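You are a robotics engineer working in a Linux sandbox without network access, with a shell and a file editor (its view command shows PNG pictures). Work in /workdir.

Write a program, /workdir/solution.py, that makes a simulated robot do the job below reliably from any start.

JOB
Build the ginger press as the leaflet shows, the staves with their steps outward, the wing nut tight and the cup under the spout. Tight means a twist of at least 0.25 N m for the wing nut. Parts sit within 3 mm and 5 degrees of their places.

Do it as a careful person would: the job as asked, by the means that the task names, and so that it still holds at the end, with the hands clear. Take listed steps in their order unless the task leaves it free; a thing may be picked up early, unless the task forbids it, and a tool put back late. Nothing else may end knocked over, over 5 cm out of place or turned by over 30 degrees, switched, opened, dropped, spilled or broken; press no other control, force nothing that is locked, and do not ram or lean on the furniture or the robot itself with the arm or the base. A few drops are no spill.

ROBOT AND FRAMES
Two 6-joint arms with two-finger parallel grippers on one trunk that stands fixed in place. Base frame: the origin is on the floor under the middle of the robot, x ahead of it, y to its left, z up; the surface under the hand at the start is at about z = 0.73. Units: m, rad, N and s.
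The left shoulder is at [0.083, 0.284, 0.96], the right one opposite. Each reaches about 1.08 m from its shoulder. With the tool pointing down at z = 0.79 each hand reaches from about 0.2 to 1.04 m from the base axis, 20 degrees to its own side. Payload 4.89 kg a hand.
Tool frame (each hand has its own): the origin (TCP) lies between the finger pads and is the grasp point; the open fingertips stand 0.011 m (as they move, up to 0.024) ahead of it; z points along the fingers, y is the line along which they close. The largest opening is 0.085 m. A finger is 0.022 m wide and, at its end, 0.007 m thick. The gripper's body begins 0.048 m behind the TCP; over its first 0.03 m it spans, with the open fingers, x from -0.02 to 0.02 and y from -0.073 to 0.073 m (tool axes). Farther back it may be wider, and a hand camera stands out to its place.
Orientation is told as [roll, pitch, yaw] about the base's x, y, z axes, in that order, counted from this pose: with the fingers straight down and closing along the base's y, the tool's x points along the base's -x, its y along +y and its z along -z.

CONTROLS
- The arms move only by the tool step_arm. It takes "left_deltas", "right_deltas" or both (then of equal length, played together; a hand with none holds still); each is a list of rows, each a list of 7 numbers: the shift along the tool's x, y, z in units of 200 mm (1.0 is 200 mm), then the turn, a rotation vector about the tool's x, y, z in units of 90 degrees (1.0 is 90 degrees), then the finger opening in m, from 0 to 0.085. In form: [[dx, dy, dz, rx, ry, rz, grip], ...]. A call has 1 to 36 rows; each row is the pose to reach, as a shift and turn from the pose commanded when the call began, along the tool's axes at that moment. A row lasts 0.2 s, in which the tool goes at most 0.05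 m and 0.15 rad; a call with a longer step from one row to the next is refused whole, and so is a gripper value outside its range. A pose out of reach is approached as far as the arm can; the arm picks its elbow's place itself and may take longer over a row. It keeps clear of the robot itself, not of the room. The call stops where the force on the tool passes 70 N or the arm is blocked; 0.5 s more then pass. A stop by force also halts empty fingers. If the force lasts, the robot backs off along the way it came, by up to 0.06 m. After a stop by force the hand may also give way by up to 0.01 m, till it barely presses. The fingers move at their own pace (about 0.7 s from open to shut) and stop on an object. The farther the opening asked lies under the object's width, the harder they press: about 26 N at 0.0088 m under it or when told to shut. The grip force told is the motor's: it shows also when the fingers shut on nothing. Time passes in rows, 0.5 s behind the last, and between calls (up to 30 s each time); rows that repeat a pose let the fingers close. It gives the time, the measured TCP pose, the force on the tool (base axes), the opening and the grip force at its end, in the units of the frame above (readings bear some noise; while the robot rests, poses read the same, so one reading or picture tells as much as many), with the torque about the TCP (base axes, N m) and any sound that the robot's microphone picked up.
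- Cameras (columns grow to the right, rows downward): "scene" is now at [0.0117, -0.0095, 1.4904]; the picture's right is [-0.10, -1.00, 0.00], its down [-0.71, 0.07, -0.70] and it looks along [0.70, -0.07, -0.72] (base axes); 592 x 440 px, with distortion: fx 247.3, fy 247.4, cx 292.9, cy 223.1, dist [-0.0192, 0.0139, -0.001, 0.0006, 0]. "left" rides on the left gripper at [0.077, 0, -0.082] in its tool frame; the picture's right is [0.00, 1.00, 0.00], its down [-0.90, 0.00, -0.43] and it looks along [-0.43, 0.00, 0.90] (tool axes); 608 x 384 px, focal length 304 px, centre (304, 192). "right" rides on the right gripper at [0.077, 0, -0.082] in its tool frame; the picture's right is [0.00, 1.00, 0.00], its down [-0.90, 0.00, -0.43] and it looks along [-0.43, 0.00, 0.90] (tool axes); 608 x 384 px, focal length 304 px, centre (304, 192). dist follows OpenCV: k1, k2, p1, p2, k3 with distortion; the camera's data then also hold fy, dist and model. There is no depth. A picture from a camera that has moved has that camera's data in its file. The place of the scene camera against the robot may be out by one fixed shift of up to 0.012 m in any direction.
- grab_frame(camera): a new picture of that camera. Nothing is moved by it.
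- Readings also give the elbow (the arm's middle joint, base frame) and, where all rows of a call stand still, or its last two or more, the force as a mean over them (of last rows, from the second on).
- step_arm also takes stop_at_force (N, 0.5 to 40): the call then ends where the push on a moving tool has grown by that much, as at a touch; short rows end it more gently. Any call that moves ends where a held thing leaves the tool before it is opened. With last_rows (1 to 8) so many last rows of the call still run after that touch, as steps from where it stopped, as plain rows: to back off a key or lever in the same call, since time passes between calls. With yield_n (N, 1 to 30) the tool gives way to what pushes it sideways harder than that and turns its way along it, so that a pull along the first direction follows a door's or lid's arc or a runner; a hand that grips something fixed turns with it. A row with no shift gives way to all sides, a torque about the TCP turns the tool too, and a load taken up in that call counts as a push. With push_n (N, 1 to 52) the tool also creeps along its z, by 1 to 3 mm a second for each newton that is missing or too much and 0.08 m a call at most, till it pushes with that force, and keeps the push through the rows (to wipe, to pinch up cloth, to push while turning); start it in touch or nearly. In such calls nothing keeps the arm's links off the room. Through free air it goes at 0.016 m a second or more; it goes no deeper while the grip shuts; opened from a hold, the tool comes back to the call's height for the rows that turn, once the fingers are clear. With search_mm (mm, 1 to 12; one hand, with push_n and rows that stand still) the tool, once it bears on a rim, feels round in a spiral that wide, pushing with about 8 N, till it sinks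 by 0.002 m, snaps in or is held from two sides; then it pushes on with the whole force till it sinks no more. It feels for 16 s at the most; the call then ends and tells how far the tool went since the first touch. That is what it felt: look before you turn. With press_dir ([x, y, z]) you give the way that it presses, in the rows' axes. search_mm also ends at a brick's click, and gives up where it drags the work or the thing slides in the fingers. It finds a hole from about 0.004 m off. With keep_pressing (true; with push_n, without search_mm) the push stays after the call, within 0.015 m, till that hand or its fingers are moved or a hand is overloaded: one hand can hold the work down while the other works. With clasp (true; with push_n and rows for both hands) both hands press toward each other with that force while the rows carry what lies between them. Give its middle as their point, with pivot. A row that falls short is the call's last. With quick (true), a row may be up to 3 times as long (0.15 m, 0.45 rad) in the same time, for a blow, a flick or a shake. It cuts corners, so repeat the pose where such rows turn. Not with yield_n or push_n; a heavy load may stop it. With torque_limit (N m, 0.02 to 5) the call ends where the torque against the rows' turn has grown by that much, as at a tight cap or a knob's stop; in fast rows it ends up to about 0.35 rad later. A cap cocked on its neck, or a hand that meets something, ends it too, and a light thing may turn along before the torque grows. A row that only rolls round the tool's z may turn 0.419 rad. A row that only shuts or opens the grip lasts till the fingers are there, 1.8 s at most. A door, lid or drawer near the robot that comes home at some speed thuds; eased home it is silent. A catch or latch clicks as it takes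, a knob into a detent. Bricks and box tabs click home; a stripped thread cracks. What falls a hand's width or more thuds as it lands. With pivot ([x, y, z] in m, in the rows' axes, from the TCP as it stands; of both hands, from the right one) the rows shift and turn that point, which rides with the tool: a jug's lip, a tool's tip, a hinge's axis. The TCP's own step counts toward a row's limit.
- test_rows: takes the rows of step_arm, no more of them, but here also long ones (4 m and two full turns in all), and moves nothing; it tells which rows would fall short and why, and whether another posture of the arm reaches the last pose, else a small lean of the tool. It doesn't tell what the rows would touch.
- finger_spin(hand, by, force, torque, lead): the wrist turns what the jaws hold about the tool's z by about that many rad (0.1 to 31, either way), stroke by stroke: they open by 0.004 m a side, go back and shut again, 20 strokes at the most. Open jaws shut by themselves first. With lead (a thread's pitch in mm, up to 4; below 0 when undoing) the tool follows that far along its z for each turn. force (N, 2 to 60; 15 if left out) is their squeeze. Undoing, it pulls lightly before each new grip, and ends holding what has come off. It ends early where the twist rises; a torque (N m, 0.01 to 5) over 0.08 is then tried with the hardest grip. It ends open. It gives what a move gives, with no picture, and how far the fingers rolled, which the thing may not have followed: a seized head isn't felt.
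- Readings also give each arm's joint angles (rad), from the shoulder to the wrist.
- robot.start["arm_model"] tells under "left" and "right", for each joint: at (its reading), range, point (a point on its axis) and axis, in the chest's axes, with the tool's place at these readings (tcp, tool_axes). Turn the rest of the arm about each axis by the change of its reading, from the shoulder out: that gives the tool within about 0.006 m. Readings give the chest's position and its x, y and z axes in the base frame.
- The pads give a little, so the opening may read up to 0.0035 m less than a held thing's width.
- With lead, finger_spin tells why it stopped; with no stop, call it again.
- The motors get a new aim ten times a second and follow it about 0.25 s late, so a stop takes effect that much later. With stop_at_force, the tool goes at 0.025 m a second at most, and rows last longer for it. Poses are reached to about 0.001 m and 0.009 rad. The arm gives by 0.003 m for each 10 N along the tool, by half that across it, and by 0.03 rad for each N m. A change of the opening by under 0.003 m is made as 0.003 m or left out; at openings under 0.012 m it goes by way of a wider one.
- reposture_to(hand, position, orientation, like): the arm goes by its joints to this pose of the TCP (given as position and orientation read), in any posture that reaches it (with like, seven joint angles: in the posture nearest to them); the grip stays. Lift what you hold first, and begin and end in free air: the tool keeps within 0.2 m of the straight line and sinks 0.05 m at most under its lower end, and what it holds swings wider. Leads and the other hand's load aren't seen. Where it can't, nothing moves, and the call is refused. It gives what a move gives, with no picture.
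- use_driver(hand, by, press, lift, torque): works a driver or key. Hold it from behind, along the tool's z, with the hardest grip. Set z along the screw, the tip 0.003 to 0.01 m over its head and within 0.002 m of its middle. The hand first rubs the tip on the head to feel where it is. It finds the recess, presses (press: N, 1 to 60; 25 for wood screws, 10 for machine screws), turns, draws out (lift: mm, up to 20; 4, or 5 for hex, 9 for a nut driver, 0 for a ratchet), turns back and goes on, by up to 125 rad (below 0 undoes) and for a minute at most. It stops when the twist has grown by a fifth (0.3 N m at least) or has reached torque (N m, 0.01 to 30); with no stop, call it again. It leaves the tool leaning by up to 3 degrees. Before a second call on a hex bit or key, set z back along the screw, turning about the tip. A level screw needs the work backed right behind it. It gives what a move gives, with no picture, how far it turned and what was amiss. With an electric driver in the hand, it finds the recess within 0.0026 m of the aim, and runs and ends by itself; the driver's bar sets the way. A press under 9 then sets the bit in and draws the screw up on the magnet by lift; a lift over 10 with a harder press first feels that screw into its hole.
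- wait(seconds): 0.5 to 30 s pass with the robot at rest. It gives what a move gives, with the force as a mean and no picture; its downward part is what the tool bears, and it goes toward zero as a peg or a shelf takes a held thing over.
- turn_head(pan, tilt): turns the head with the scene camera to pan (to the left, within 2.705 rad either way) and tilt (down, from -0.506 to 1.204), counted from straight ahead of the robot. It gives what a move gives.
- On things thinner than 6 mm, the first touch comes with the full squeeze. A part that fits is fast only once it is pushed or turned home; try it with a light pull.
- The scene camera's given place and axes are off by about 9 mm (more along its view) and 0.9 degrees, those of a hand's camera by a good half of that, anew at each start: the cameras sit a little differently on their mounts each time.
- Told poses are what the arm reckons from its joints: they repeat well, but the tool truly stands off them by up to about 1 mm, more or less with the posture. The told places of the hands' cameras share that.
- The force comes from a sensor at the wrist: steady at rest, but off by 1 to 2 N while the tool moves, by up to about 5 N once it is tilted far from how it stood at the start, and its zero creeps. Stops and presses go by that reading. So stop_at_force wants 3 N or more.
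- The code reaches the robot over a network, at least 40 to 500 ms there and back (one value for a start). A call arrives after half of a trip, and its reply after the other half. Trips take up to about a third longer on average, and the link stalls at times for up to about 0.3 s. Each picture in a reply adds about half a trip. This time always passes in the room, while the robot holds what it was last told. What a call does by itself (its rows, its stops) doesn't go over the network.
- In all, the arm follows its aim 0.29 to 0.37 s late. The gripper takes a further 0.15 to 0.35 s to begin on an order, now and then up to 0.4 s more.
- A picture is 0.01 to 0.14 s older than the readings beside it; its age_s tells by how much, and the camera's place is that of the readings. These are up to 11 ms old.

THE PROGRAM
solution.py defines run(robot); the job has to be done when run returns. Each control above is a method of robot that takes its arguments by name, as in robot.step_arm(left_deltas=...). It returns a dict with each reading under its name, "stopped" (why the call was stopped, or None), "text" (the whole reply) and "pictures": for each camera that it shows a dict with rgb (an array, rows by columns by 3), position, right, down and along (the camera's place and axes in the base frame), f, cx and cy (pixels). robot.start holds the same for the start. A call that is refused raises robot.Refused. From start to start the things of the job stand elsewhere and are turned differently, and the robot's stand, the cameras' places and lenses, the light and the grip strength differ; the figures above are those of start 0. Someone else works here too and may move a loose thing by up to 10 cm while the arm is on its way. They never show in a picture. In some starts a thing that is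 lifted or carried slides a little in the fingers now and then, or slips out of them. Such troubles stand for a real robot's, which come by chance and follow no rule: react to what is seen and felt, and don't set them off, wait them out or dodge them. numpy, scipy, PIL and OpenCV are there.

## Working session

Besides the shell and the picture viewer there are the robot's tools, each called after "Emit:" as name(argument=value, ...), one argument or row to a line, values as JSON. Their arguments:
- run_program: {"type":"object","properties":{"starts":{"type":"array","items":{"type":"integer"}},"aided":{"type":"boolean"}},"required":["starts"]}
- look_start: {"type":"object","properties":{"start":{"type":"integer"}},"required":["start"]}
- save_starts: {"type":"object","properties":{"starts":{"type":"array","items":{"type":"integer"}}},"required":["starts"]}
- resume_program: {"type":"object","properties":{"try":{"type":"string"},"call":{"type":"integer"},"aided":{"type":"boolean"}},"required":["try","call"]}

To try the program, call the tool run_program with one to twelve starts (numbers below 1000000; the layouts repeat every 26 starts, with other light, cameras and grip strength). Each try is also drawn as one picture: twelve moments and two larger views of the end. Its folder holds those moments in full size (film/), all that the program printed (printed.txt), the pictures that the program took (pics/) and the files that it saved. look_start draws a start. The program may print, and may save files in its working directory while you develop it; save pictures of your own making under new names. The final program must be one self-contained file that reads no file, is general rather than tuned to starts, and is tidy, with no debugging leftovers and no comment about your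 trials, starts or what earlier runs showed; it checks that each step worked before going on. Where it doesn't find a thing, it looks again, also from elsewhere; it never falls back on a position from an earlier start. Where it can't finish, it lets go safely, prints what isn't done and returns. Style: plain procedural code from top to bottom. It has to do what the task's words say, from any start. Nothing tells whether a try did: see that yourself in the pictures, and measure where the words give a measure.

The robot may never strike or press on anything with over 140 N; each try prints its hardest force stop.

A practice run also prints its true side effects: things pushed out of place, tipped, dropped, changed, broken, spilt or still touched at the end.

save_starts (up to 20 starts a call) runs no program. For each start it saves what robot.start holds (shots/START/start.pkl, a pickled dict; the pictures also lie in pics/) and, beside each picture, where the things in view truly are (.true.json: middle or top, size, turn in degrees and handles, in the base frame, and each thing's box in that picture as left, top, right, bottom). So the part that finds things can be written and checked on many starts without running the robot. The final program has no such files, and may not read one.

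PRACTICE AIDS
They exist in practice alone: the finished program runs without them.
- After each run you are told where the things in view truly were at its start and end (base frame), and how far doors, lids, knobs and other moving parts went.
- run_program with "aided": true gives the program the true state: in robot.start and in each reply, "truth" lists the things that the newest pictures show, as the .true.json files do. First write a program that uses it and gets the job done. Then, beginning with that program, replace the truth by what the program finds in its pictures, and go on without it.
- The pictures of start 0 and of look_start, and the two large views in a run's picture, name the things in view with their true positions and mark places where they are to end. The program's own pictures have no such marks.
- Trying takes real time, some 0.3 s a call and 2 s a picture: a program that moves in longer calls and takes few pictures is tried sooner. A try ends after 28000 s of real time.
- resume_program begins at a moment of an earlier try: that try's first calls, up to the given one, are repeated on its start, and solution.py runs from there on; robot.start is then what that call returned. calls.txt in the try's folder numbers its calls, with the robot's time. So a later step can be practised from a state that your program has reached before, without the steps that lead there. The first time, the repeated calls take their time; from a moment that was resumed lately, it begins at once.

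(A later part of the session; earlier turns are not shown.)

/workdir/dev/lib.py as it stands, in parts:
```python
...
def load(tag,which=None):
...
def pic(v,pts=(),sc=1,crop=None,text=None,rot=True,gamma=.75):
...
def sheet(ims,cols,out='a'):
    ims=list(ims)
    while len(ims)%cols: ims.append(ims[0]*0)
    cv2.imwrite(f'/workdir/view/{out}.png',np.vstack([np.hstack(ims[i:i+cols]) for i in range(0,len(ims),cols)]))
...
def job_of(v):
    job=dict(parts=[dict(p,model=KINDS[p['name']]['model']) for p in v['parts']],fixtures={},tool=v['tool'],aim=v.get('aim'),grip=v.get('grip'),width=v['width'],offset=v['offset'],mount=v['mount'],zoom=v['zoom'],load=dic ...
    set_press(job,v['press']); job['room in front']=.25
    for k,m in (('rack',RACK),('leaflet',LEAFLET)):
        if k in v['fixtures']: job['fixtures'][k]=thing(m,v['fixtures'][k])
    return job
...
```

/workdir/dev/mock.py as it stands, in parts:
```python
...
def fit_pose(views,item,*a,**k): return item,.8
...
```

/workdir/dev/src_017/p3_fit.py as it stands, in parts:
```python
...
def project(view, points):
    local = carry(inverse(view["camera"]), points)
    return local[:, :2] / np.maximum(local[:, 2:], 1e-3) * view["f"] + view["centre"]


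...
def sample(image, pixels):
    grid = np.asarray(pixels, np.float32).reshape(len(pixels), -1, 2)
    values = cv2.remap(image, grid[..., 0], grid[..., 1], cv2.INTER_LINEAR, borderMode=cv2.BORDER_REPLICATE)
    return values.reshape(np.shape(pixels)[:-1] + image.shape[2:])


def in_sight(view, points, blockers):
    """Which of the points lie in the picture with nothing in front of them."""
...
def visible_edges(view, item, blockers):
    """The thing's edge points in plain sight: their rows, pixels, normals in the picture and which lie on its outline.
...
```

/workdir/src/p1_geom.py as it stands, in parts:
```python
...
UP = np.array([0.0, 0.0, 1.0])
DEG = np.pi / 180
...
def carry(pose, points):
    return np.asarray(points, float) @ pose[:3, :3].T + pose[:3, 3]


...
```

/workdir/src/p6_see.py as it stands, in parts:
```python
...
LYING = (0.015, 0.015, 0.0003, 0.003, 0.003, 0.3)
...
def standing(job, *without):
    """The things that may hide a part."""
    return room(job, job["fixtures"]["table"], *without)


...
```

```bash
cd /workdir; cat src/p8a_handle.py
```

```text
# ---------------------------------------------------------------- taking and putting

SQUEEZE = {"puck": 0.007, "cup": 0.005}
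IN_HAND = (0.003, 0.0007, 0.003, 0.02, 0.1, 0.02)
SLIDES = [frame((x, 0, z), (0, turn * DEG, 0)) for turn in (0, 12, -12)
          for x, z in ((0, 0), (0, 0.005), (0, -0.005), (0.005, 0), (-0.005, 0), (0, 0.01))]
RACKED = (0.0006, 0.0006, 0.0003, 0.008, 0.008, 0.03)
SEATED = (0.002, 0.002, 0.003, 0.03, 0.03, 0.05)
FEELERS = [radius * level(2 * np.pi * k / count) for radius, count in ((0, 1), (0.0012, 4), (0.0024, 6)) for k in range(count)]


def settle(job, hand, goal, point):
    """Moves to goal and trims the aim until this point of the tool truly stands where it should."""
    aim = goal
    for _ in range(3):
        stopped = move(job, hand, aim, stride=0.012, swing=0.06)
        if stopped:
            raise Setback(stopped)
        off = carry(goal, point) - carry(job["tool"][hand], point)
        if np.abs(off[:2]).max() < 0.0006:
            break
        aim = shifted(aim, 0.8 * off)
    return aim


def last_look(job, hand, item):
    """The part's pose in a new picture from just above, and how sure that is. A racked stave goes by the whole rack."""
    view = take_view(job, hand)
    if "hole" not in item:
        return judge([view], item["name"], item, standing(job, item))
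    rack = thing(rack_with([other["hole"] for other in job["parts"] if "hole" in other]), job["fixtures"]["rack"]["pose"])
    rack, share = fit_pose([view], rack, beside_rack(job), (0.003, 0.003, 0.0003, 0.003, 0.003, 0.03), reaches=(4, 2.5, 1.5))
    say("  rack", round(share, 2), (difference(rack["pose"], job["fixtures"]["rack"]["pose"])[[0, 1, 2, 5]] * (1000, 1000, 1000, 1 / DEG)).round(1))
    if share < 0.3:
        return item["pose"], 0.0
    set_rack(job, rack["pose"])
    return judge([view], "stave", item, standing(job, item), RACKED, reaches=(2.5, 1.5))


def miss(item, what):
    """Notes that the part isn't as it was thought to be, so that it is looked for anew."""
    item.update(state="lost", misses=item.get("misses", 0) + 1)
    if item["misses"] > 1:
        item.pop("hole", None)
    raise Setback(what % item["name"])


def take(job, step):
    """Picks the part up, after a last look at it from just above."""
    hand, item, tool = step["hand"], step["item"], step["start"] @ step["grasp"]
    own_turn, lift = inverse(item["pose"]) @ step["start"], way_up(job, item)
    make_room(job, hand, [tool, shifted(tool, lift)], step["opening"])
    job["grip"][hand] = step["opening"]
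    go(job, hand, shifted(tool, lift))
    pose, sureness = last_look(job, hand, item)
    moved = difference(pose @ own_turn @ step["grasp"], tool)
    say("  seen", item["name"], round(sureness, 2), (moved[:3] * 1000).round(1), (moved[3:] / DEG).round(1))
    if sureness < 0.4:
        miss(item, "the %s isn't where it was")
    item["pose"], tool = pose @ own_turn, nudged(tool, moved)
    if norm(moved[:3]) > 0.004 or norm(moved[3:]) > 12 * DEG:
        raise Setback("the %s has shifted" % item["name"])
    job["way out"][hand] = [shifted(tool, lift)]
    aim = settle(job, hand, shifted(tool, lift - UP * 0.02), np.zeros(3))
    stopped = move(job, hand, shifted(aim, UP * 0.02 - lift), stride=0.004, stop_at_force=7)
    if stopped and job["tool"][hand][2, 3] > tool[2, 3] + 0.002:
        miss(item, "the fingers met something over the %s")
    width = set_grip(job, hand, step["width"] - SQUEEZE.get(item["name"], 0.012))
    say("  grip", round(step["width"] * 1000, 1), round(width * 1000, 1), job["reply"][hand + "_gripper_force"], job["reply"][hand + "_ft_force"], (difference(job["tool"][hand], tool)[:3] * 1000).round(1))
    if not -0.004 < width - step["width"] < 0.0025:
        set_grip(job, hand, step["opening"])
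        miss(item, "the fingers didn't close on the %s as they should")
    item.pop("hole", None)
    item.update({"state": "held", "in hand": inverse(step["grasp"]), "width": step["width"]})
    job["load"][hand] = item
    back_out(job, hand)


def shove(job, item):
    """Pushes a part that lies too near to other things into the open, with the shut fingers."""
    found = plan_shove(job, item)
    say("  shove", found and (found[0], found[1][1][:3, 3].round(3).tolist(), (found[1][2] - found[1][1])[:2, 3].round(3).tolist()))
    if found is not None:
        hand, (above, behind, beyond, clear) = found
        make_room(job, hand, found[1], SHUT)
        set_grip(job, hand, SHUT)
        go(job, hand, above)
        job["way out"][hand] = [above]
        move(job, hand, behind, stride=0.004, stop_at_force=4)
        if job["tool"][hand][2, 3] < behind[2, 3] + 0.003:
            beyond = shifted(beyond, UP * max(0.0, job["aim"][hand][2, 3] - behind[2, 3]))
            stopped = move(job, hand, beyond, stride=0.003, stop_at_force=6)
            job["way out"][hand] = [above, behind] if stopped else [clear]
            item["pose"] = shifted(item["pose"], job["tool"][hand][:3, 3] - behind[:3, 3])
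    miss(item, "there was no room to take the %s")


def post_observer(job, hand, target, tools):
    """Brings the other hand's camera to where it sees the target from another side than this hand's does at tools[0]."""
    other, opening = OTHER[hand], job["width"][hand] + 0.02
    own_view = unit(carry(tools[0], CAMERA_AT) - target)
    job["grip"][other] = FULL_OPENING

    def suits(pose):
        eye = carry(pose, CAMERA_AT)
        return (norm(target - eye) < 0.34 and unit(target - eye) @ pose[:3, :3] @ CAMERA_ALONG > 0.96
                and abs(unit(eye - target) @ own_view) < 0.8 and unit(eye - target)[2] < 0.8
                and np.isinf(first_hit([hand_at(tools[0], job["width"][hand])], eye, (target - eye)[None], 0.004)[0])
                and all(arms_are_apart(other, pose, FULL_OPENING, tool, min(opening, FULL_OPENING)) for tool in tools))

    if suits(job["aim"][other]) and job["width"][other] > 0.08:
        return
    pose = viewpoint(job, other, target, bearing(other, target) - 22 * DEG * HANDS[other], 55 * DEG, 0.0, 0.23, suits)
    if pose is None or not try_going(job, other, pose):
        say("  no observer")
        try_going(job, other, parked(other))


def anchored(job, view, things):
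    """The view with its camera shifted a little, so that the disc and the spindle show where they stand."""
    press, shift = job["press"], np.zeros(3)
    covers = [item for item in things if "name" in item]
    open_rims = np.ones(len(DISC_EDGES), bool)
    for item in covers:
        open_rims &= gap(item["model"]["solids"], carry(inverse(item["pose"]) @ press, DISC_EDGES[:, :3])) > 0.002
    for reach in (3, 2):
        moved = dict(view, camera=shifted(view["camera"], shift))
        *disc, weights = match_disc(moved, press, reach, covers + [job["fixtures"]["spindle"]])
        points, targets, normals, weights = (np.concatenate(pair) for pair in zip(
            (*disc, weights * open_rims), match_edges(moved, job["fixtures"]["spindle"], reach, covers)))
        shift = solve(lambda x: dot(project(view, carry(press, points) - x) - targets, normals), weights, [0.0007] * 3, shift, 0.5)
    say("    anchor", view["hand"], (shift * 1000).round(1), round(weights.sum()))
    return dict(view, camera=shifted(view["camera"], shift))


def views_of(job, item, hands, on_press):
    """New pictures from those of the hands that have the part in view."""
    views = []
    for hand in hands:
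        tool = job["tool"][hand]
        if unit(middle_of(item) - carry(tool, CAMERA_AT)) @ tool[:3, :3] @ CAMERA_ALONG > 0.75:
            view = take_view(job, hand)
            views.append(anchored(job, view, standing(job, item) + [item]) if on_press else view)
    return views


def measure_load(job, hand, on_press):
    """Finds out from pictures how the part lies in the hand, where it may have slid. Tells whether it was made out."""
    item, tool = job["load"][hand], job["tool"][hand]
    item["pose"] = tool @ item["in hand"]
    views, things = views_of(job, item, HANDS if on_press else [hand], on_press), standing(job)
    if not views:
        return False
    pads = tool @ frame((0, 0, fingertip(item["width"]) - 0.007))
    fits = [judge(views, item["name"], item, things, IN_HAND, axes=pads, reaches=(3, 2.5, 1.5))]
    for slide in SLIDES if fits[0][1] < 0.68 else SLIDES[:1]:
        guess = dict(item, pose=pads @ slide @ inverse(pads) @ item["pose"])
        fits.append(judge(views, item["name"], guess, things, IN_HAND, axes=pads @ slide))
    pose, sureness = max(fits, key=lambda fit: fit[1] + 0.03 * (fit is fits[0]))
    change = difference(inverse(pads) @ pose @ inverse(item["pose"]) @ pads, np.eye(4))
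    say("  in hand", len(views), round(fits[0][1], 2), round(sureness, 2), (change[:3] * 1000).round(1), (change[3:] / DEG).round(1), "foot", (difference(pose, item["pose"])[:3] * 1000).round(1), "w", round(job["width"][hand] * 1000, 1))
    if sureness > 0.35:
        item.update({"pose": pose, "in hand": inverse(tool) @ pose})
    return sureness > 0.35


def line_up(job, step, offset):
    """Holds the part at this offset from its goal, going by pictures of it."""
    hand, item, on_press = step["hand"], step["item"], step["place"]["on_press"]
    for _ in range(4):
        if not measure_load(job, hand, on_press) and on_press:
            raise Setback("the %s wasn't made out in the hand" % item["name"])
        off = difference(shifted(step["goal"], offset), item["pose"])
        small = norm(off[:3]) < 0.003 and norm(off[3:]) < 2.5 * DEG
        if not small:
            tool = tool_for(job, step, np.zeros(3))
            details = check_put(job, hand, item, step["place"], step["goal"], tool, item["width"])[1]
            if details is None or not reachable(hand, np.array([tool, tool_for(job, step, offset)])).all():
                raise Setback("the %s has slid too far in the hand" % item["name"])
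            step["drop"], step["release"] = details
            make_room(job, hand, [tool, tool_for(job, step, offset)], job["width"][hand])
        move(job, hand, tool_for(job, step, offset), stride=0.01, swing=0.05)
        if small:
            return
    raise Setback("the %s doesn't keep still in the hand" % item["name"])


def tool_for(job, step, offset):
    return shifted(step["goal"], offset) @ inverse(step["item"]["in hand"])


def height_over_goal(job, step):
    return (job["tool"][step["hand"]] @ step["item"]["in hand"])[2, 3] - step["goal"][2, 3]


def insert(job, step):
    """Lowers the part into its place; where it bears on the rim of the opening, it tries a little to each side."""
    hand, entry, drop = step["hand"], step["place"]["entry"], step["drop"]
    foot = step["item"]["in hand"][:3, 3]
    if height_over_goal(job, step) > entry + 0.012:
        stopped = move(job, hand, tool_for(job, step, UP * (entry + 0.007)), stride=0.005, stop_at_force=5)
        if stopped:
            raise Setback("the %s met something on its way down" % step["place"]["name"])
    rim = entry - min(0.004, entry / 2)
    for feeler in FEELERS:
        aim = settle(job, hand, tool_for(job, step, UP * (entry + 0.003) + feeler), foot)
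        depth = entry + 0.003 - max(drop, entry - 0.007)
        stopped = move(job, hand, shifted(aim, -UP * depth), stride=0.0015, stop_at_force=4)
        say("  entry", (feeler * 1000).round(1), "off", ((carry(job["tool"][hand], foot) - step["goal"][:3, 3]) * 1000).round(1), bool(stopped), job["reply"][hand + "_ft_force"])
        if not stopped or height_over_goal(job, step) < rim:
            break
        rim = max(rim, height_over_goal(job, step) - 0.0025)
        move(job, hand, aim)
    else:
        raise Setback("the %s doesn't go into its place" % step["place"]["name"])
    rest = height_over_goal(job, step) - drop
    if rest > 0.001:
        stopped = move(job, hand, shifted(job["aim"][hand], -UP * rest), stride=0.004, stop_at_force=6)
        say("  down", round(height_over_goal(job, step) * 1000, 1), bool(stopped), job["reply"][hand + "_ft_force"])
        if stopped and height_over_goal(job, step) > max(step["place"]["drops"]) + 0.003:
            raise Setback("the %s sticks on its way down" % step["place"]["name"])


def lower(job, hand, height):
    """Lowers the hand's load, which hangs at about this height, until it bears on something."""
    for depth, stride in ((height - 0.006, 0.004), (0.012, 0.001)):
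        if move(job, hand, shifted(job["aim"][hand], -UP * depth), stride=stride, stop_at_force=4):
            return


def release(job, hand, opening, **record):
    """Lets go, notes what has become of the part and draws back."""
    job["load"][hand].update(record)
    job["load"][hand] = None
    set_grip(job, hand, opening)
    back_out(job, hand)


def put(job, step):
    """Puts the held part in its place, lets go and draws back."""
    hand, place, item = step["hand"], step["place"], step["item"]
    tools = [tool_for(job, step, offset) for offset in place["way"] + [np.zeros(3)]]
    make_room(job, hand, tools, step["release"])
    go(job, hand, tools[0])
    if place["on_press"]:
        item["goal"] = step["goal"]
        post_observer(job, hand, step["goal"][:3, 3] + place["way"][0], tools)
    for number, offset in enumerate(place["way"]):
        if number and move(job, hand, tool_for(job, step, offset), stride=0.005, stop_at_force=5):
            raise Setback("the %s met something on its way" % item["name"])
        line_up(job, step, offset)
        job["way out"][hand].append(job["aim"][hand])
    if place["on_press"]:
        insert(job, step)
    else:
        lower(job, hand, height_over_goal(job, step))
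        say("  lowered", round(height_over_goal(job, step) * 1000, 1))
    state = "placed" if place["on_press"] else "lost" if step["topples"] else "loose"
    release(job, hand, step["release"], pose=step["goal"], state=state, put_by=hand)


def lay_aside(job, hand):
    """Sets the hand's load on the table: in a way in which it can lie or, failing that, just as it is held."""
    item = job["load"][hand]
    step = set_down(job, item, yaw_of(item["pose"]), hand)
    say("set down", item["name"], step and step["goal"][:3, 3].round(3).tolist())
    if step is not None:
        return put(job, step)
    tool = job["aim"][hand]
    for spot, _ in handy_spots(job, item):
        if try_going(job, hand, shifted(tool, spot + 0.14 * UP - tool[:3, 3])):
            break
    job["way out"][hand] = [job["aim"][hand]]
    lower(job, hand, carry(job["aim"][hand] @ item["in hand"], item["model"]["points"])[:, 2].min() - job["table z"])
    return release(job, hand, item["width"] + 0.018, pose=job["tool"][hand] @ item["in hand"], state="lost")


def sits_at(item, pose, goal):
    """Whether the part at this pose is where the goal puts it, and turned as it should be."""
    off = carry(pose, item["model"]["middle"]) - carry(goal, item["model"]["middle"])
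    turns = ROUND if item["name"] == "wing nut" else KINDS[item["name"]]["turns"]
    turned = turns != ROUND and abs(wrap(yaw_of(pose) - yaw_of(goal), 2 * np.pi / turns)) > 4.5 * DEG
    return norm(off[:2]) < 0.004 and off[2] < 0.003 and tilt_of(pose) < 5 * DEG and not turned


def check_seat(job, item):
    """Makes sure by pictures, if need be from other sides, that the part sits in the place where it was put."""
    views, things, middle, hand = views_of(job, item, HANDS, True), standing(job, item), middle_of(item), item["put_by"]
    for turn in (None, 0, 45 * DEG, -45 * DEG):
        if turn is not None:
            side = viewpoint(job, hand, middle, bearing(hand, middle) + turn, 55 * DEG, 0.0, 0.22)
            if side is None:
                continue
            go(job, hand, side)
            views = views[-1:] + views_of(job, item, [hand], True)
        if not views:
            continue
        fits = [judge(views, item["name"], dict(item, pose=shifted(item["pose"], UP * rise)), things, SEATED)
                for rise in (0, 0.005, 0.01)]
        pose, sureness = max(fits, key=lambda fit: fit[1] + 0.03 * (fit is fits[0]))
        say("  seated", len(views), [round(f[1], 2) for f in fits], ((middle_of(dict(item, pose=pose)) - middle) * 1000).round(1), (difference(pose, item["pose"])[3:] / DEG).round(1))
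        if sureness > 0.43 and sits_at(item, pose, item["pose"]):
            item["state"] = "fitted"
            return
    miss(item, "the %s doesn't sit in its place")
```

```bash
cd /workdir; cat src/p8b_nut.py src/p9_run.py; cat dev/dbg.py dev/lib.py dev/v.py
```

```text
# ---------------------------------------------------------------- screwing the wing nut down

PITCH, NUT_OPENING = 0.00175, 0.072
# Twists in N m. The first two count from the friction of the thread's free run.
TIGHT, AMPLY_TIGHT, TWIST_LIMIT = 0.27, 0.35, 0.65
# Across the hub and across the wing tips: the width, the height over the nut's foot and how far the grip may slip round.
NUT_GRIPS = ((0.024, 0.013, 60 * DEG), (0.0574, 0.02, 22 * DEG))


def wrench(job, yaw, lean, height, quarter):
    """The tool on the nut at this height: across the hub for an even quarter, across the wing tips for an odd one."""
    width, above_foot, _ = NUT_GRIPS[quarter % 2]
    return job["press"] @ leaning((0, 0, height + above_foot), yaw, lean) @ frame((0, 0, 0.004 - fingertip(width)))


def choose_swing(job, nut):
    """The hand and the lean with which the tool can swing farthest round the spindle, and the ends of that swing."""
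    things, options = room(job, nut), []
    for hand in HANDS:
        for lean in np.arange(0, 46, 7.5) * DEG:
            def is_free(yaw):
                tools = np.array([wrench(job, yaw, lean, height, 0) for height in (NUT_HOME, NUT_START + 0.012)])
                return (reachable(hand, tools, 0.012).all() and arm_is_clear(hand, tools[0], things)
                        and distance(hand_at(tools[0], NUT_OPENING), things, 0.005) >= 0.005)

            middle, ends = bearing(hand, job["press"][:3, 3]) - yaw_of(job["press"]), []
            for way in (-1, 1):
                steps = next((k for k in range(21) if not is_free(middle + way * k * 5 * DEG)), 21)
                ends.append(middle + way * (steps - 1) * 5 * DEG)
            quarters = min(2, int((ends[1] - ends[0]) / (95 * DEG)))
            if quarters > 0:
                options.append((lean - quarters, hand, lean, *ends))
    if not options:
        raise Unfinished("no hand can swing round the wing nut")
    return min(options)[1:]


def twist_on_nut(job, hand):
    """The torque about the spindle with which the nut resists being turned clockwise."""
    force = force_on(job, hand)
    lever = job["tool"][hand][:3, 3] - job["press"][:3, 3]
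    return job["reply"][hand + "_torque"][2] + np.cross(lever, force)[2]


def see_nut(job, hand, nut):
    """Fits the height and the turn of the nut on the spindle to a new picture."""
    views, things, fits = views_of(job, nut, [hand], True), standing(job, nut), []
    for turn in (0, 20, -20, 40, -40, 65, -65, 90):
        guess = dict(nut, pose=nut["pose"] @ flat(0, 0, 0, turn * DEG))
        fits.append(judge(views, "wing nut", guess, things, (0.0004, 0.0004, 0.002, 0.01, 0.01, 0.3)))
        if fits[0][1] > 0.7:
            break
    pose, sureness = max(fits, key=lambda fit: fit[1])
    local = inverse(job["press"]) @ pose
    say("  nut", len(fits), round(sureness, 2), "z", round(local[2, 3] * 1000, 1), "dyaw", round(difference(pose, nut["pose"])[5] / DEG, 1))
    if sureness < 0.4:
        miss(nut, "the %s isn't on the spindle")
    nut["pose"] = job["press"] @ flat(0, 0, local[2, 3], yaw_of(local))
    return local[2, 3], yaw_of(local)


def steps_between(first, last, size):
    return np.linspace(first, last, int(abs(last - first) / size) + 2)[1:]


def stroke(job, hand, nut, lean, yaw, swing, friction):
    """Swings the open fingers back from yaw, grips the nut and turns it on, to the end of the swing or till it is tight.

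    Gives the tool's new yaw, the greatest twist and whether the nut has come to bear.
    """
    low, high = swing
    height, turn = see_nut(job, hand, nut)
    quarter = int((high - turn) // (np.pi / 2))
    start, (width, _, slip) = turn + quarter * np.pi / 2, NUT_GRIPS[quarter % 2]

    def screwed(to):
        return wrench(job, to, lean, height - 0.001 - PITCH * (start - to) / (2 * np.pi), quarter)

    stopped = play(job, hand, [wrench(job, each, lean, height, quarter) for each in steps_between(yaw, start, 0.13)])
    job["way out"][hand] = [shifted(job["aim"][hand], UP * 0.025)]
    idle = twist_on_nut(job, hand)
    if stopped or abs(set_grip(job, hand, width - 0.012) - width) > 0.004:
        raise Setback("the fingers didn't close on the wing nut as they should")
    pace = 0.12 if height > NUT_HOME + 0.003 else 0.04
    bears = play(job, hand, [screwed(each) for each in steps_between(start, low, pace)], torque_limit=0.13 + max(friction, 0.04))
    yaw = low + np.pi / 2 + wrap(yaw_of(inverse(job["press"]) @ job["tool"][hand]) + np.pi / 2 - low)
    job["way out"][hand] = [shifted(job["aim"][hand], UP * 0.025)]
    twist, last = twist_on_nut(job, hand) - idle, max(low - 5 * DEG, yaw - slip)
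    say("  stroke", quarter % 2, round(start / DEG), round(yaw / DEG), "w", round(job["width"][hand] * 1000, 1), "twist", round(idle, 3), round(twist, 3), job["reply"][hand + "_gripper_force"], "t", job["reply"]["clock"])
    trace = []
    while bears and twist < friction + AMPLY_TIGHT and yaw > last:
        yaw -= DEG
        peaked = play(job, hand, [screwed(yaw)], torque_limit=TWIST_LIMIT - twist)
        reading = twist_on_nut(job, hand) - idle
        twist = TWIST_LIMIT if peaked else max(twist, reading)
        trace.append(round(reading * 100) if not peaked else "P")
    nut["pose"] = job["press"] @ flat(0, 0, height - PITCH * (start - yaw) / (2 * np.pi), turn + yaw - start)
    set_grip(job, hand, NUT_OPENING)
    if trace:
        say("    trace", *trace, "idle after", round(twist_on_nut(job, hand), 3))
    return yaw, twist, bool(bears)


def tighten(job, nut):
    """Turns the nut down stroke by stroke, until it bears on the washer with more than the twist that counts as tight."""
    hand, lean, *swing = choose_swing(job, nut)
    say("swing", hand, lean / DEG, swing[0] / DEG, swing[1] / DEG)
    go(job, OTHER[hand], parked(OTHER[hand]))
    job["grip"][hand] = NUT_OPENING
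    go(job, hand, wrench(job, swing[0], lean, NUT_START + 0.012, 0))
    yaw, free_twists, bearing_twists = swing[0], [0.04], []
    for _ in range(45):
        friction = float(np.clip(np.median(free_twists), 0.02, 0.15))
        yaw, twist, bears = stroke(job, hand, nut, lean, yaw, swing, friction)
        (bearing_twists if bears else free_twists).append(twist)
        if twist >= friction + AMPLY_TIGHT or sum(each >= friction + TIGHT for each in bearing_twists) > 1:
            back_out(job, hand)
            if see_nut(job, hand, nut)[0] > NUT_HOME + 0.003:
                raise Unfinished("the wing nut jams before it is down")
            nut["tight"] = True
            return
    raise Unfinished("the wing nut doesn't get tight")


# ---------------------------------------------------------------- the job

def clear_hands(job):
    """Draws both hands back into free air and sets down what one of them still holds."""
    for hand in HANDS:
        if job["load"][hand] is None and job["way out"][hand] and job["reply"][hand + "_gripper_force"] > 5:
            set_grip(job, hand, job["width"][hand] + 0.014)
        back_out(job, hand)
    for hand in HANDS:
        if job["load"][hand] is not None:
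            lay_aside(job, hand)


def fill(job, place):
    """Brings a part of the right kind to its place or on its way there, unless one has fallen right into it."""
    loose = [item for item in parts_in(job, "loose") if item["name"] == place["name"]]
    for item in loose:
        if sits_at(item, item["pose"], place["poses"][0]):
            say("already in place", item["name"])
            item["state"] = "fitted"
            return
    step = next_plan(job, place)
    if step is None:
        shove(job, min(loose, key=lambda item: "hole" in item))
    say(place["name"], "t=%d" % job["reply"]["clock"], "call", job["robot"].n, "press" if step["place"]["on_press"] else ("table", step["goal"][:3, 3].round(3).tolist()), describe(step))
    job["tag"] = place["name"]
    take(job, step)
    put(job, step)


def new_job(robot):
    job = dict(robot=robot, tool={}, width={}, aim={}, fixtures={}, grip=dict.fromkeys(HANDS, FULL_OPENING),
               offset={hand: np.zeros(3) for hand in HANDS}, mount={hand: np.eye(4) for hand in HANDS},
               zoom=dict.fromkeys(HANDS, 1.0), load=dict.fromkeys(HANDS), dice=np.random.default_rng(0))
    job["table z"], job["way out"] = 0.73, {hand: [] for hand in HANDS}
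    job["parts"] = [dict(part("stave", None), state="lost", hole=hole) for hole in range(len(RACK_HOLES))]
    job["parts"] += [dict(part(name, None), state="lost") for name in ["puck", *KINDS] if name != "stave"]
    note(job, robot.start)
    return job


def next_step(job):
    """Does the next thing that is to be done. Tells whether the job is finished."""
    clear_hands(job)
    if "bare spots" not in job:
        get_bearings(job)
    for item in parts_in(job, "placed"):
        check_seat(job, item)
    for item in parts_in(job, "fitted"):
        if item["name"] == "wing nut" and not item.get("tight"):
            job["tag"] = "screw"
            tighten(job, item)
    seats = press_seats(job["press"])[len(parts_in(job, "fitted")):]
    if seats:
        look_for_lost(job)
        fill(job, seats[0])
    return not seats


def build_press(job):
    """Goes through the steps, each with a limited number of tries."""
    tries = {}
    while True:
        done = len(parts_in(job, "fitted"))
        tries[done] = tries.get(done, 0) + 1
        if tries[done] > 20:
            raise Unfinished("too many tries at one step")
        try:
            if next_step(job):
                return
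        except (Setback, job["robot"].Refused) as setback:
            say("SETBACK", setback)
            print("Trying again:", setback)


def withdraw(job):
    """Empties the hands and parks them clear of the work."""
    for _ in range(3):
        try:
            clear_hands(job)
            for hand in HANDS:
                go(job, hand, parked(hand))
            return
        except (Setback, job["robot"].Refused) as setback:
            print("While drawing the hands back:", setback)


def run(robot):
    job = new_job(robot)
    try:
        build_press(job)
        say("DONE", job["reply"]["clock"])
        print("The press is built.")
    except Unfinished as reason:
        say("UNFINISHED", reason)
        print("Not finished:", reason)
        print("Not in place:", ", ".join(item["name"] for item in job["parts"] if item["state"] != "fitted") or "nothing")
        if not any(item.get("tight") for item in job["parts"]):
            print("The wing nut isn't tight.")
    withdraw(job)


import pickle as _pk, time as _tm, traceback as _tb
_N=[0]; _TRUTH=[None]
def say(*a):
    with open('out.txt','a') as f: print(*[np.round(x,4).tolist() if isinstance(x,(np.ndarray,float)) else x for x in a],file=f)
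class Spy:
    def __init__(s,r): s.r=r; s.Refused=r.Refused; s.start=r.start; s.n=0
    def __getattr__(s,k):
        def f(**kw):
            out=getattr(s.r,k)(**kw); s.n+=1
            if k=='grab_frame': _TRUTH[0]=out.get('truth')
            else:
                t=out['text']; extra=[l for l in t.split('\n') if any(w in l for w in ('thud','click','crack','short','sound','heard'))]
                if out.get('stopped') or extra: say('   #',s.n,k,'STOP '+str(out['stopped'])[:90] if out.get('stopped') else '',' | '.join(extra)[:200])
            return out
        return f
def describe(st):
    T0=st['start']@st['grasp']; T1=st['goal']@st['grasp']; h=st['hand']; tip=carry(st['grasp'],(0,0,fingertip(st['width'])-.004))
    return '%s c=%.2f w=%.1f at %s lean %d/%d up%d sp %d/%d roll %d/%d op %.1f drop %.1f rel %.1f'%(h[0],st['cost'],st['width']*1e3,(tip*1e3).round().astype(int).tolist(),np.arccos(min(1,-T0[2,2]))/DEG+.5,np.arccos(min(1,-T1[2,2]))/DEG+.5,T1[2,0]>0.01,posture(h,T0)['spare']*1e3,posture(h,T1)['spare']*1e3,posture(h,T0)['roll']/DEG,posture(h,T1)['roll']/DEG,st['opening']*1e3,st['drop']*1e3,st['release']*1e3)
def _state(job):
    return dict(tool=dict(job['tool']),aim=dict(job['aim']),grip=dict(job['grip']),width=dict(job['width']),press=job.get('press'),clock=job['reply']['clock'],tag=job.get('tag'),call=job['robot'].n,
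                parts=[{k:x for k,x in p.items() if k!='model'} for p in job['parts']],fixtures={k:x['pose'] for k,x in job['fixtures'].items()},offset=dict(job['offset']),mount=dict(job['mount']),zoom=dict(job['zoom']))
_take_view=take_view
def take_view(job,hand):
    v=_take_view(job,hand); v['n']=_N[0]; _N[0]+=1
    with open('views.pkl','ab') as f:
        _pk.dump(dict(_state(job),n=v['n'],hand=hand,told=v['told'],camera=v['camera'],f=v['f'],told_f=v['told_f'],centre=v['centre'],rgb=cv2.imencode('.png',v['rgb'].astype(np.uint8))[1],truth=_TRUTH[0]),f)
    if job.get('tag') not in ('cal','survey'): say('    v%d'%v['n'],hand[0],'call',job['robot'].n)
    return v
_survey=survey; _calibrate=calibrate; _run=run
def survey(job,*a,**k):
    t=job.get('tag'); job['tag']='survey'; out=_survey(job,*a,**k); job['tag']=t; return out
def calibrate(job,*a,**k):
    job['tag']='cal'; return _calibrate(job,*a,**k)
def save_state(job,name):
    with open('states.pkl','ab') as f: _pk.dump(dict(_state(job),bare=job['bare spots'],place=name),f)
_take=take
def take(job,step):
    save_state(job,step['item']['name']); return _take(job,step)
def run(robot):
    try: _run(Spy(robot))
    except Exception: say(_tb.format_exc())
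import time,pickle,glob,sys,json,os
exec(''.join(open(f).read() for f in sorted(glob.glob('/workdir/src/p*.py'))))
def rdir(tag): return sorted(glob.glob(f'/workdir/runs/*{tag}'))[-1]
def load(tag,which=None):
    out=[]
    with open(rdir(tag)+'/views.pkl','rb') as f:
        while True:
            try: v=pickle.load(f)
            except EOFError: break
            if which is None or v['n'] in which or v['tag'] in which:
                rgb=cv2.imdecode(v['rgb'],1).astype(np.float32); v['rgb']=rgb; v['light']=(rgb/max(np.percentile(rgb,70),1))**2.2
                v['hands']=[hand_at(v['tool'][s],v['width'][s]) for s in HANDS]; out.append(v)
    return out
def pic(v,pts=(),sc=1,crop=None,text=None,rot=True,gamma=.75):
    im=(255*(v['rgb'][...,::-1]/255.)**gamma).astype(np.uint8); o=np.zeros(2)
    if crop is not None:
        cx,cy,w,h=crop; cx=round(cx); cy=round(cy); im=cv2.getRectSubPix(np.ascontiguousarray(im),(w,h),(cx-.5,cy-.5)); o=np.array([cx-w/2,cy-h/2])
    im=cv2.resize(im,None,fx=sc,fy=sc,interpolation=cv2.INTER_CUBIC if sc>1 else cv2.INTER_AREA)
    for k,P in enumerate(pts):
        for u in np.asarray(P).reshape(-1,2)-o: cv2.circle(im,(int(((u[0]+.5)*sc-.5)*16),int(((u[1]+.5)*sc-.5)*16)),12,[(0,255,0),(255,255,0),(0,0,255),(255,0,255)][k%4],-1,cv2.LINE_AA,4)
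    if rot: im=np.ascontiguousarray(im[::-1,::-1])
    cv2.putText(im,str(text if text is not None else f"{v['n']} {v['hand'][0]} {v['tag']}"),(4,15),0,.5,(0,255,255),1,cv2.LINE_AA); return im
def sheet(ims,cols,out='a'):
    ims=list(ims)
    while len(ims)%cols: ims.append(ims[0]*0)
    cv2.imwrite(f'/workdir/view/{out}.png',np.vstack([np.hstack(ims[i:i+cols]) for i in range(0,len(ims),cols)]))
NAMES={'stave':'stave','wide hoop':'wide hoop','narrow hoop':'narrow hoop','puck of grated ginger':'puck','pressing plate':'plate','pressing block':'block','thrust ring':'washer','juice cup':'cup','wing nut':'wing nut'}
def truth(s):
    T={}
    for cam in ('scene','left','right'):
        for t in json.load(open(f'/workdir/shots/{s%26}/pics/000_{cam}.true.json'))['things']: T[(t['name'],tuple(np.round(t['centre'],3)))]=t
    return list(T.values())
def say(*a): print(*[np.round(x,4).tolist() if isinstance(x,(np.ndarray,float)) else x for x in a])
def job_of(v):
    job=dict(parts=[dict(p,model=KINDS[p['name']]['model']) for p in v['parts']],fixtures={},tool=v['tool'],aim=v.get('aim'),grip=v.get('grip'),width=v['width'],offset=v['offset'],mount=v['mount'],zoom=v['zoom'],load=dict.fromkeys(HANDS),dice=np.random.default_rng(0))
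    set_press(job,v['press']); job['room in front']=.25
    for k,m in (('rack',RACK),('leaflet',LEAFLET)):
        if k in v['fixtures']: job['fixtures'][k]=thing(m,v['fixtures'][k])
    return job
def states(tag):
    S=[]
    with open(rdir(tag)+'/states.pkl','rb') as f:
        while True:
            try: S.append(pickle.load(f))
            except EOFError: return S
# v.py TAG n,n,... [name] [zoom px]: views with the believed poses drawn
exec(open('/workdir/dev/lib.py').read())
tag=sys.argv[1]; ns=[int(x) for x in sys.argv[2].split(',')]; name=sys.argv[3] if len(sys.argv)>3 else None; W=int(sys.argv[4]) if len(sys.argv)>4 else 0
allv=load(tag,ns); ims=[]
for v in allv:
    job=job_of(v); items=[]
    for p in job['parts']:
        if p['pose'] is None or p['state']=='lost': continue
        if p['state']=='held':
            h=min(HANDS,key=lambda h:norm((v['tool'][h]@p['in hand'])[:3,3]-p['pose'][:3,3]))
            p['pose']=v['tool'][h]@p['in hand']
        if name in (None,'all',p['name']): items.append(p)
    pts=[visible_edges(v,p,[q for q in standing(job,p)])[1] for p in items] if name!='none' else []
    if W:
        held=[p for p in items if p['state']=='held'] or items
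        c=min((project(v,middle_of(p)[None])[0] for p in held),key=lambda u:norm(u-(304,192)))
        ims.append(pic(v,pts,sc=450/W,crop=(*c,W,W)))
    else: ims.append(pic(v,pts))
sheet(ims,4 if W else 3)
```

```bash
cd /workdir; grep -n "wide hoop" -A12 runs/020_start5/out.txt | sed -n 1,70p; echo; grep -n "wide hoop t=" -A8 runs/020_start11/out.txt | sed -n 1,30p
```

```text
196:wide hoop t=688 call 307 press l c=3.90 w=9.0 at [63, 0, 9] lean 0/0 up0 sp 41/44 roll 19/-70 op 20.0 drop 5.0 rel 27.0
197-    v80 l call 310
198:  seen wide hoop 0.0 [-0.1, 0.1, 0.0] [0.0, -0.1, -0.1]
199:SETBACK the wide hoop isn't where it was
200-    v81 l call 312
201-    v82 l call 314
202-    v83 l call 316
203-    v84 l call 318
204-    v85 l call 320
205:    identify wide hoop 27 [0.87, 0.87, 0.81, 0.81, 0.7, 0.7]
206:  search_round wide hoop loose 0.87 ([0.9328, 0.0679, 0.737], [0.0, -0.0, 1.0], 4)
207:wide hoop t=721 call 320 press l c=4.06 w=9.0 at [63, 0, 9] lean 0/0 up0 sp 41/44 roll 19/-70 op 20.0 drop 5.0 rel 27.0
208-    v86 l call 322
209:  seen wide hoop 0.0 [-0.2, -0.2, 0.1] [0.0, -0.1, -0.0]
210:SETBACK the wide hoop isn't where it was
211-    v87 l call 324
212-    v88 l call 326
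213-    v89 l call 328
214-    v90 l call 330
215:    identify wide hoop 27 [0.85, 0.85, 0.8, 0.78, 0.68, 0.66]
216:  search_round wide hoop loose 0.85 ([0.9326, 0.0679, 0.737], [0.0, -0.0, 1.0], 4)
217:wide hoop t=753 call 330 press l c=3.99 w=9.0 at [63, 0, 9] lean 0/0 up0 sp 41/44 roll 19/-70 op 20.0 drop 5.0 rel 27.0
218-    v91 l call 332
219:  seen wide hoop 0.0 [0.1, -0.2, 0.0] [0.0, -0.1, 0.0]
220:SETBACK the wide hoop isn't where it was
221-    v92 l call 334
222-    v93 l call 336
223-    v94 l call 338
224-    v95 l call 340
225:    identify wide hoop 27 [0.83, 0.82, 0.8, 0.79, 0.67, 0.67]
226:  search_round wide hoop loose 0.83 ([0.9327, 0.068, 0.7369], [0.0, 0.0, 1.0], 4)
227:wide hoop t=781 call 340 press l c=4.06 w=9.0 at [63, 0, 9] lean 0/0 up0 sp 41/44 roll 19/-70 op 20.0 drop 5.0 rel 27.0
228-    v96 l call 342
229:  seen wide hoop 0.0 [0.1, -0.2, 0.0] [-0.0, -0.0, 0.1]
230:SETBACK the wide hoop isn't where it was
231-    v97 l call 344
232-    v98 l call 346
233-    v99 l call 348
234-    v100 l call 350
235:    identify wide hoop 27 [0.83, 0.82, 0.78, 0.77, 0.65, 0.65]
236:  search_round wide hoop loose 0.83 ([0.9326, 0.0678, 0.7369], [0.0, -0.0, 1.0], 4)
237:wide hoop t=812 call 350 press l c=4.12 w=9.0 at [63, 0, 9] lean 0/0 up0 sp 41/44 roll 19/-70 op 20.0 drop 5.0 rel 27.0
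238-    v101 l call 352
239:  seen wide hoop 0.0 [0.4, -0.1, 0.1] [0.0, -0.2, 0.3]
240:SETBACK the wide hoop isn't where it was
241-    v102 l call 354
242-    v103 l call 356
243-    v104 l call 358
244-    v105 l call 360
245:    identify wide hoop 27 [0.86, 0.86, 0.81, 0.81, 0.67, 0.67]
246:  search_round wide hoop loose 0.86 ([0.9326, 0.0678, 0.7369], [-0.0, 0.0, 1.0], -176)
247:wide hoop t=842 call 360 press l c=4.16 w=9.0 at [63, 0, 9] lean 0/0 up0 sp 41/44 roll 19/-70 op 20.0 drop 5.0 rel 27.0
248-    v106 l call 362
249:  seen wide hoop 0.0 [-0.1, -0.2, 0.0] [0.0, -0.1, 0.3]
250:SETBACK the wide hoop isn't where it was
251-    v107 l call 364
252-    v108 l call 366
253-    v109 l call 368
254-    v110 l call 370
255:    identify wide hoop 27 [0.84, 0.84, 0.79, 0.78, 0.66, 0.66]
256:  search_round wide hoop loose 0.84 ([0.9327, 0.0679, 0.737], [0.0, -0.0, 1.0], 4)
257:wide hoop t=872 call 370 press l c=4.03 w=9.0 at [63, 0, 9] lean 0/0 up0 sp 41/44 roll 19/-70 op 20.0 drop 5.0 rel 27.0
258-    v111 l call 372
259:  seen wide hoop 0.0 [-0.2, -0.3, 0.0] [-0.0, -0.1, 0.2]
260:SETBACK the wide hoop isn't where it was
261-    v112 l call 374
262-    v113 l call 376
263-    v114 l call 378
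264-    v115 l call 380
265:    identify wide hoop 27 [0.83, 0.83, 0.78, 0.78, 0.65, 0.65]

225:wide hoop t=850 call 344 press l c=2.29 w=9.0 at [63, 0, 9] lean 0/0 up0 sp 124/87 roll 3/-77 op 27.0 drop 5.0 rel 27.0
226-    v87 l call 346
227-  seen wide hoop 0.0 [0.3, 0.0, -0.0] [0.0, -0.0, 0.2]
228-SETBACK the wide hoop isn't where it was
229-    v88 l call 348
230-    v89 l call 350
231-    v90 l call 352
232-    v91 l call 354
233-    identify wide hoop 28 [0.71, 0.7, 0.66, 0.66, 0.54, 0.54]
--
235:wide hoop t=880 call 354 press l c=2.26 w=9.0 at [63, 0, 9] lean 0/0 up0 sp 124/87 roll 3/-77 op 27.0 drop 5.0 rel 27.0
236-    v92 l call 356
237-  seen wide hoop 0.0 [0.1, -0.4, -0.0] [0.0, -0.1, 0.3]
238-SETBACK the wide hoop isn't where it was
239-    v93 l call 358
240-    v94 l call 360
241-    v95 l call 362
242-    v96 l call 364
243-    identify wide hoop 28 [0.74, 0.74, 0.69, 0.69, 0.56, 0.56]
--
245:wide hoop t=912 call 364 press l c=2.27 w=9.0 at [63, 0, 9] lean 0/0 up0 sp 124/87 roll 3/-77 op 27.0 drop 5.0 rel 27.0
246-    v97 l call 366
247-  seen wide hoop 0.0 [-0.0, 0.3, -0.0] [-0.0, 0.0, -0.0]
248-SETBACK the wide hoop isn't where it was
249-    v98 l call 368
250-    v99 l call 370
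251-    v100 l call 372
252-    v101 l call 374
253-    identify wide hoop 27 [0.72, 0.72, 0.66, 0.65, 0.55, 0.53]
--
```

```bash
cd /workdir; cat > dev/t27.py <<'E'
exec(open('/workdir/dev/lib.py').read())
ims=[]
for tag,n in (('020_start5',80),('020_start11',87)):
    v=load(tag,[n])[0]; job=job_of(v); it=[p for p in job['parts'] if p['name']=='wide hoop'][0]
    B=standing(job,it)
    item,share=fit_pose([v],it,B,LYING)
    angles=np.arange(40)*9*DEG
    top=carry(item['pose'],np.c_[np.cos(angles),np.sin(angles),0*angles]*(item['model']['high'][1]-.0023)+.014*UP)
    seen=in_sight(v,top,B)
    print(tag,share,seen.sum(),np.round(sample(v['light'][...,1],project(v,top[seen])),2) if seen.any() else None)
    ims.append(pic(v,[visible_edges(v,item,B)[1]]))
sheet(ims,2)
E
python3 dev/t27.py
```

```text
020_start5 0.7733333333333333 8 [0.03 0.02 0.01 0.03 0.02 0.01 0.01 0.01]
020_start11 0.7162482969108082 12 [0.05 0.04 0.04 0.01 0.01 0.01 0.   0.01 0.02 0.01 0.02 0.02]
```

View /workdir/view/a.png

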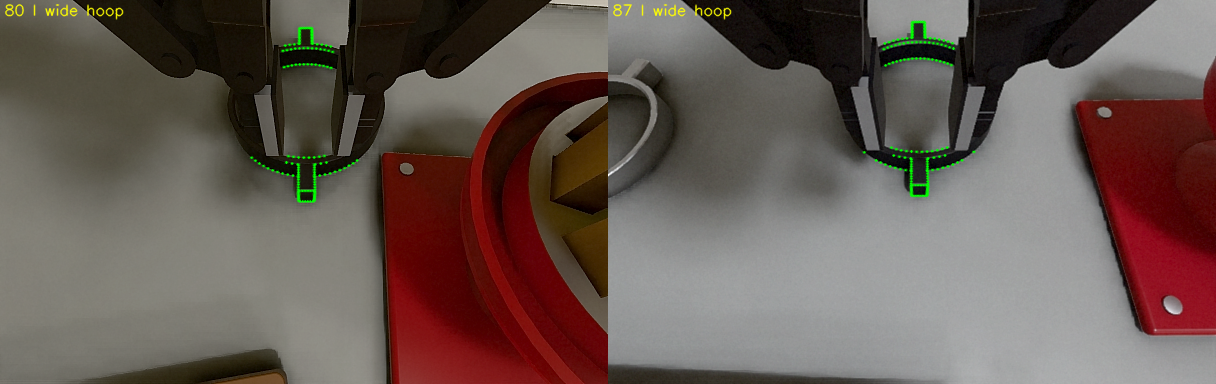

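```bash
cd /workdir; sed -n '/call 171/,$p' runs/020_start8/out.txt | grep -v "^    v" | cut -c1-220 | head -70; ls runs/020_start8
```

```text
    anchor right [0.2, -0.3, 0.1] 167
  seated 2 [0.79, 0.79, 0.65] [-0.3, 0.6, -1.5] [0.5, -0.0, 0.7]
stave t=453 call 171 press l c=2.24 w=16.5 at [-2, 0, 75] lean 0/0 up0 sp 236/51 roll 2/47 op 34.5 drop 10.5 rel 34.5
  rack 0.77 [0.1, -0.1, -0.2, -0.0]
  seen stave 0.9 [-0.6, -0.2, -0.3] [0.0, -0.3, -0.2]
  grip 16.5 16.5 36.8 [0.3, 0.7, 1.4] [-0.2, -0.4, -0.6]
   # 178 step_arm STOP stopped in row 6 (left hand): the held thing left the tool; the commanded pose is now the  
SETBACK the stave slipped out of the left hand
    identify stave 1 [0.5, 0.49, 0.47, 0.46, 0.45, 0.44]
  search_round stave lost 0.5 ([0.7456, 0.3524, 0.777], [-0.21, 0.2, 0.95], -73)
    identify stave 3 [0.54, 0.53, 0.51, 0.5, 0.49, 0.49]
  search_round stave lost 0.54 ([0.7458, 0.3485, 0.7781], [0.21, 0.04, 0.98], 33)
    identify stave 4 [0.44, 0.43, 0.43, 0.43, 0.42, 0.41]
  search_round stave lost 0.44 ([0.7673, 0.306, 0.7831], [0.05, 0.69, -0.72], 56)
    identify stave 3 [0.45, 0.45, 0.45, 0.43, 0.43, 0.43]
  search_round stave lost 0.45 ([0.7705, 0.3207, 0.7581], [-0.0, 1.0, 0.0], -170)
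    identify stave 1 [0.13, 0.12, 0.12, 0.12, 0.12, 0.11]
  search_round stave lost 0.13 ([0.6031, -0.5779, 0.7354], [1.0, 0.0, -0.0], 49)
SETBACK what was seen from afar is another thing
    identify stave 0 []
  search_round stave lost 0.0 False
    identify stave 0 []
  search_round stave lost 0.0 False
    identify stave 0 []
  search_round stave lost 0.0 False
    identify stave 0 []
  search_round stave lost 0.0 False
    identify stave 1 [0.13, 0.13, 0.13, 0.12, 0.11, 0.11]
  search_round stave lost 0.13 ([0.6012, -0.5752, 0.7383], [-0.0, -1.0, 0.0], 90)
SETBACK what was seen from afar is another thing
    identify stave 0 []
  search_round stave lost 0.0 False
    identify stave 0 []
  search_round stave lost 0.0 False
    identify stave 0 []
  search_round stave lost 0.0 False
    identify stave 0 []
  search_round stave lost 0.0 False
    identify stave 1 [0.1, 0.1, 0.1, 0.1, 0.1, 0.09]
  search_round stave lost 0.1 ([0.6003, -0.5786, 0.7355], [1.0, -0.0, 0.0], 68)
SETBACK what was seen from afar is another thing
    identify stave 0 []
  search_round stave lost 0.0 False
    identify stave 0 []
  search_round stave lost 0.0 False
    identify stave 0 []
  search_round stave lost 0.0 False
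    identify stave 0 []
  search_round stave lost 0.0 False
    identify stave 1 [0.12, 0.12, 0.11, 0.11, 0.11, 0.11]
  search_round stave lost 0.12 ([0.6002, -0.5728, 0.7387], [0.0, -1.0, -0.0], -94)
SETBACK what was seen from afar is another thing
    identify stave 0 []
  search_round stave lost 0.0 False
    identify stave 0 []
  search_round stave lost 0.0 False
    identify stave 0 []
  search_round stave lost 0.0 False
    identify stave 0 []
  search_round stave lost 0.0 False
    identify stave 1 [0.29, 0.28, 0.28, 0.27, 0.25, 0.25]
  search_round stave lost 0.29 ([0.7721, 0.7359, 0.7358], [1.0, -0.0, -0.0], -13)
SETBACK what was seen from afar is another thing
    identify stave 1 [0.19, 0.18, 0.18, 0.18, 0.18, 0.17]
  search_round stave lost 0.19 ([0.8783, 0.7729, 0.7515], [-0.93, 0.09, 0.35], -145)
    identify stave 1 [0.24, 0.22, 0.22, 0.22, 0.22, 0.22]
  search_round stave lost 0.24 ([0.9067, 0.7502, 0.7385], [-0.0, 1.0, 0.0], 89)
   # 497 step_arm STOP stopped in row 25 (left hand): the arm was blocked; the commanded pose is now the measured 
SETBACK stopped in row 25 (left hand): the arm was blocked; the commanded pose is now the measured one
    identify stave 1 []
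calls.txt
film
film.png
out.txt
pics
printed.txt
solution.py
states.pkl
views.pkl
```

```bash
cd /workdir; sed -n '/call 171/,$p' runs/020_start8/out.txt | head -30 | cut -c1-100;  python3 dev/v.py 020_start8 $(sed -n '/slipped out/,$p' runs/020_start8/out.txt | grep "^    v" | head -6 | awk '{print substr($1,2)}' | paste -sd,) stave 200
```

```text
    v53 r call 171
    anchor right [0.2, -0.3, 0.1] 167
  seated 2 [0.79, 0.79, 0.65] [-0.3, 0.6, -1.5] [0.5, -0.0, 0.7]
stave t=453 call 171 press l c=2.24 w=16.5 at [-2, 0, 75] lean 0/0 up0 sp 236/51 roll 2/47 op 34.5 d
    v54 l call 173
  rack 0.77 [0.1, -0.1, -0.2, -0.0]
  seen stave 0.9 [-0.6, -0.2, -0.3] [0.0, -0.3, -0.2]
  grip 16.5 16.5 36.8 [0.3, 0.7, 1.4] [-0.2, -0.4, -0.6]
   # 178 step_arm STOP stopped in row 6 (left hand): the held thing left the tool; the commanded pos
SETBACK the stave slipped out of the left hand
    v55 l call 181
    v56 l call 183
    v57 l call 185
    identify stave 1 [0.5, 0.49, 0.47, 0.46, 0.45, 0.44]
  search_round stave lost 0.5 ([0.7456, 0.3524, 0.777], [-0.21, 0.2, 0.95], -73)
    v58 l call 187
    identify stave 3 [0.54, 0.53, 0.51, 0.5, 0.49, 0.49]
  search_round stave lost 0.54 ([0.7458, 0.3485, 0.7781], [0.21, 0.04, 0.98], 33)
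    v59 l call 189
    identify stave 4 [0.44, 0.43, 0.43, 0.43, 0.42, 0.41]
  search_round stave lost 0.44 ([0.7673, 0.306, 0.7831], [0.05, 0.69, -0.72], 56)
    v60 l call 192
    identify stave 3 [0.45, 0.45, 0.45, 0.43, 0.43, 0.43]
  search_round stave lost 0.45 ([0.7705, 0.3207, 0.7581], [-0.0, 1.0, 0.0], -170)
    v81 r call 238
    v82 r call 240
    v83 r call 242
    identify stave 1 [0.13, 0.12, 0.12, 0.12, 0.12, 0.11]
  search_round stave lost 0.13 ([0.6031, -0.5779, 0.7354], [1.0, 0.0, -0.0], 49)
SETBACK what was seen from afar is another thing
```

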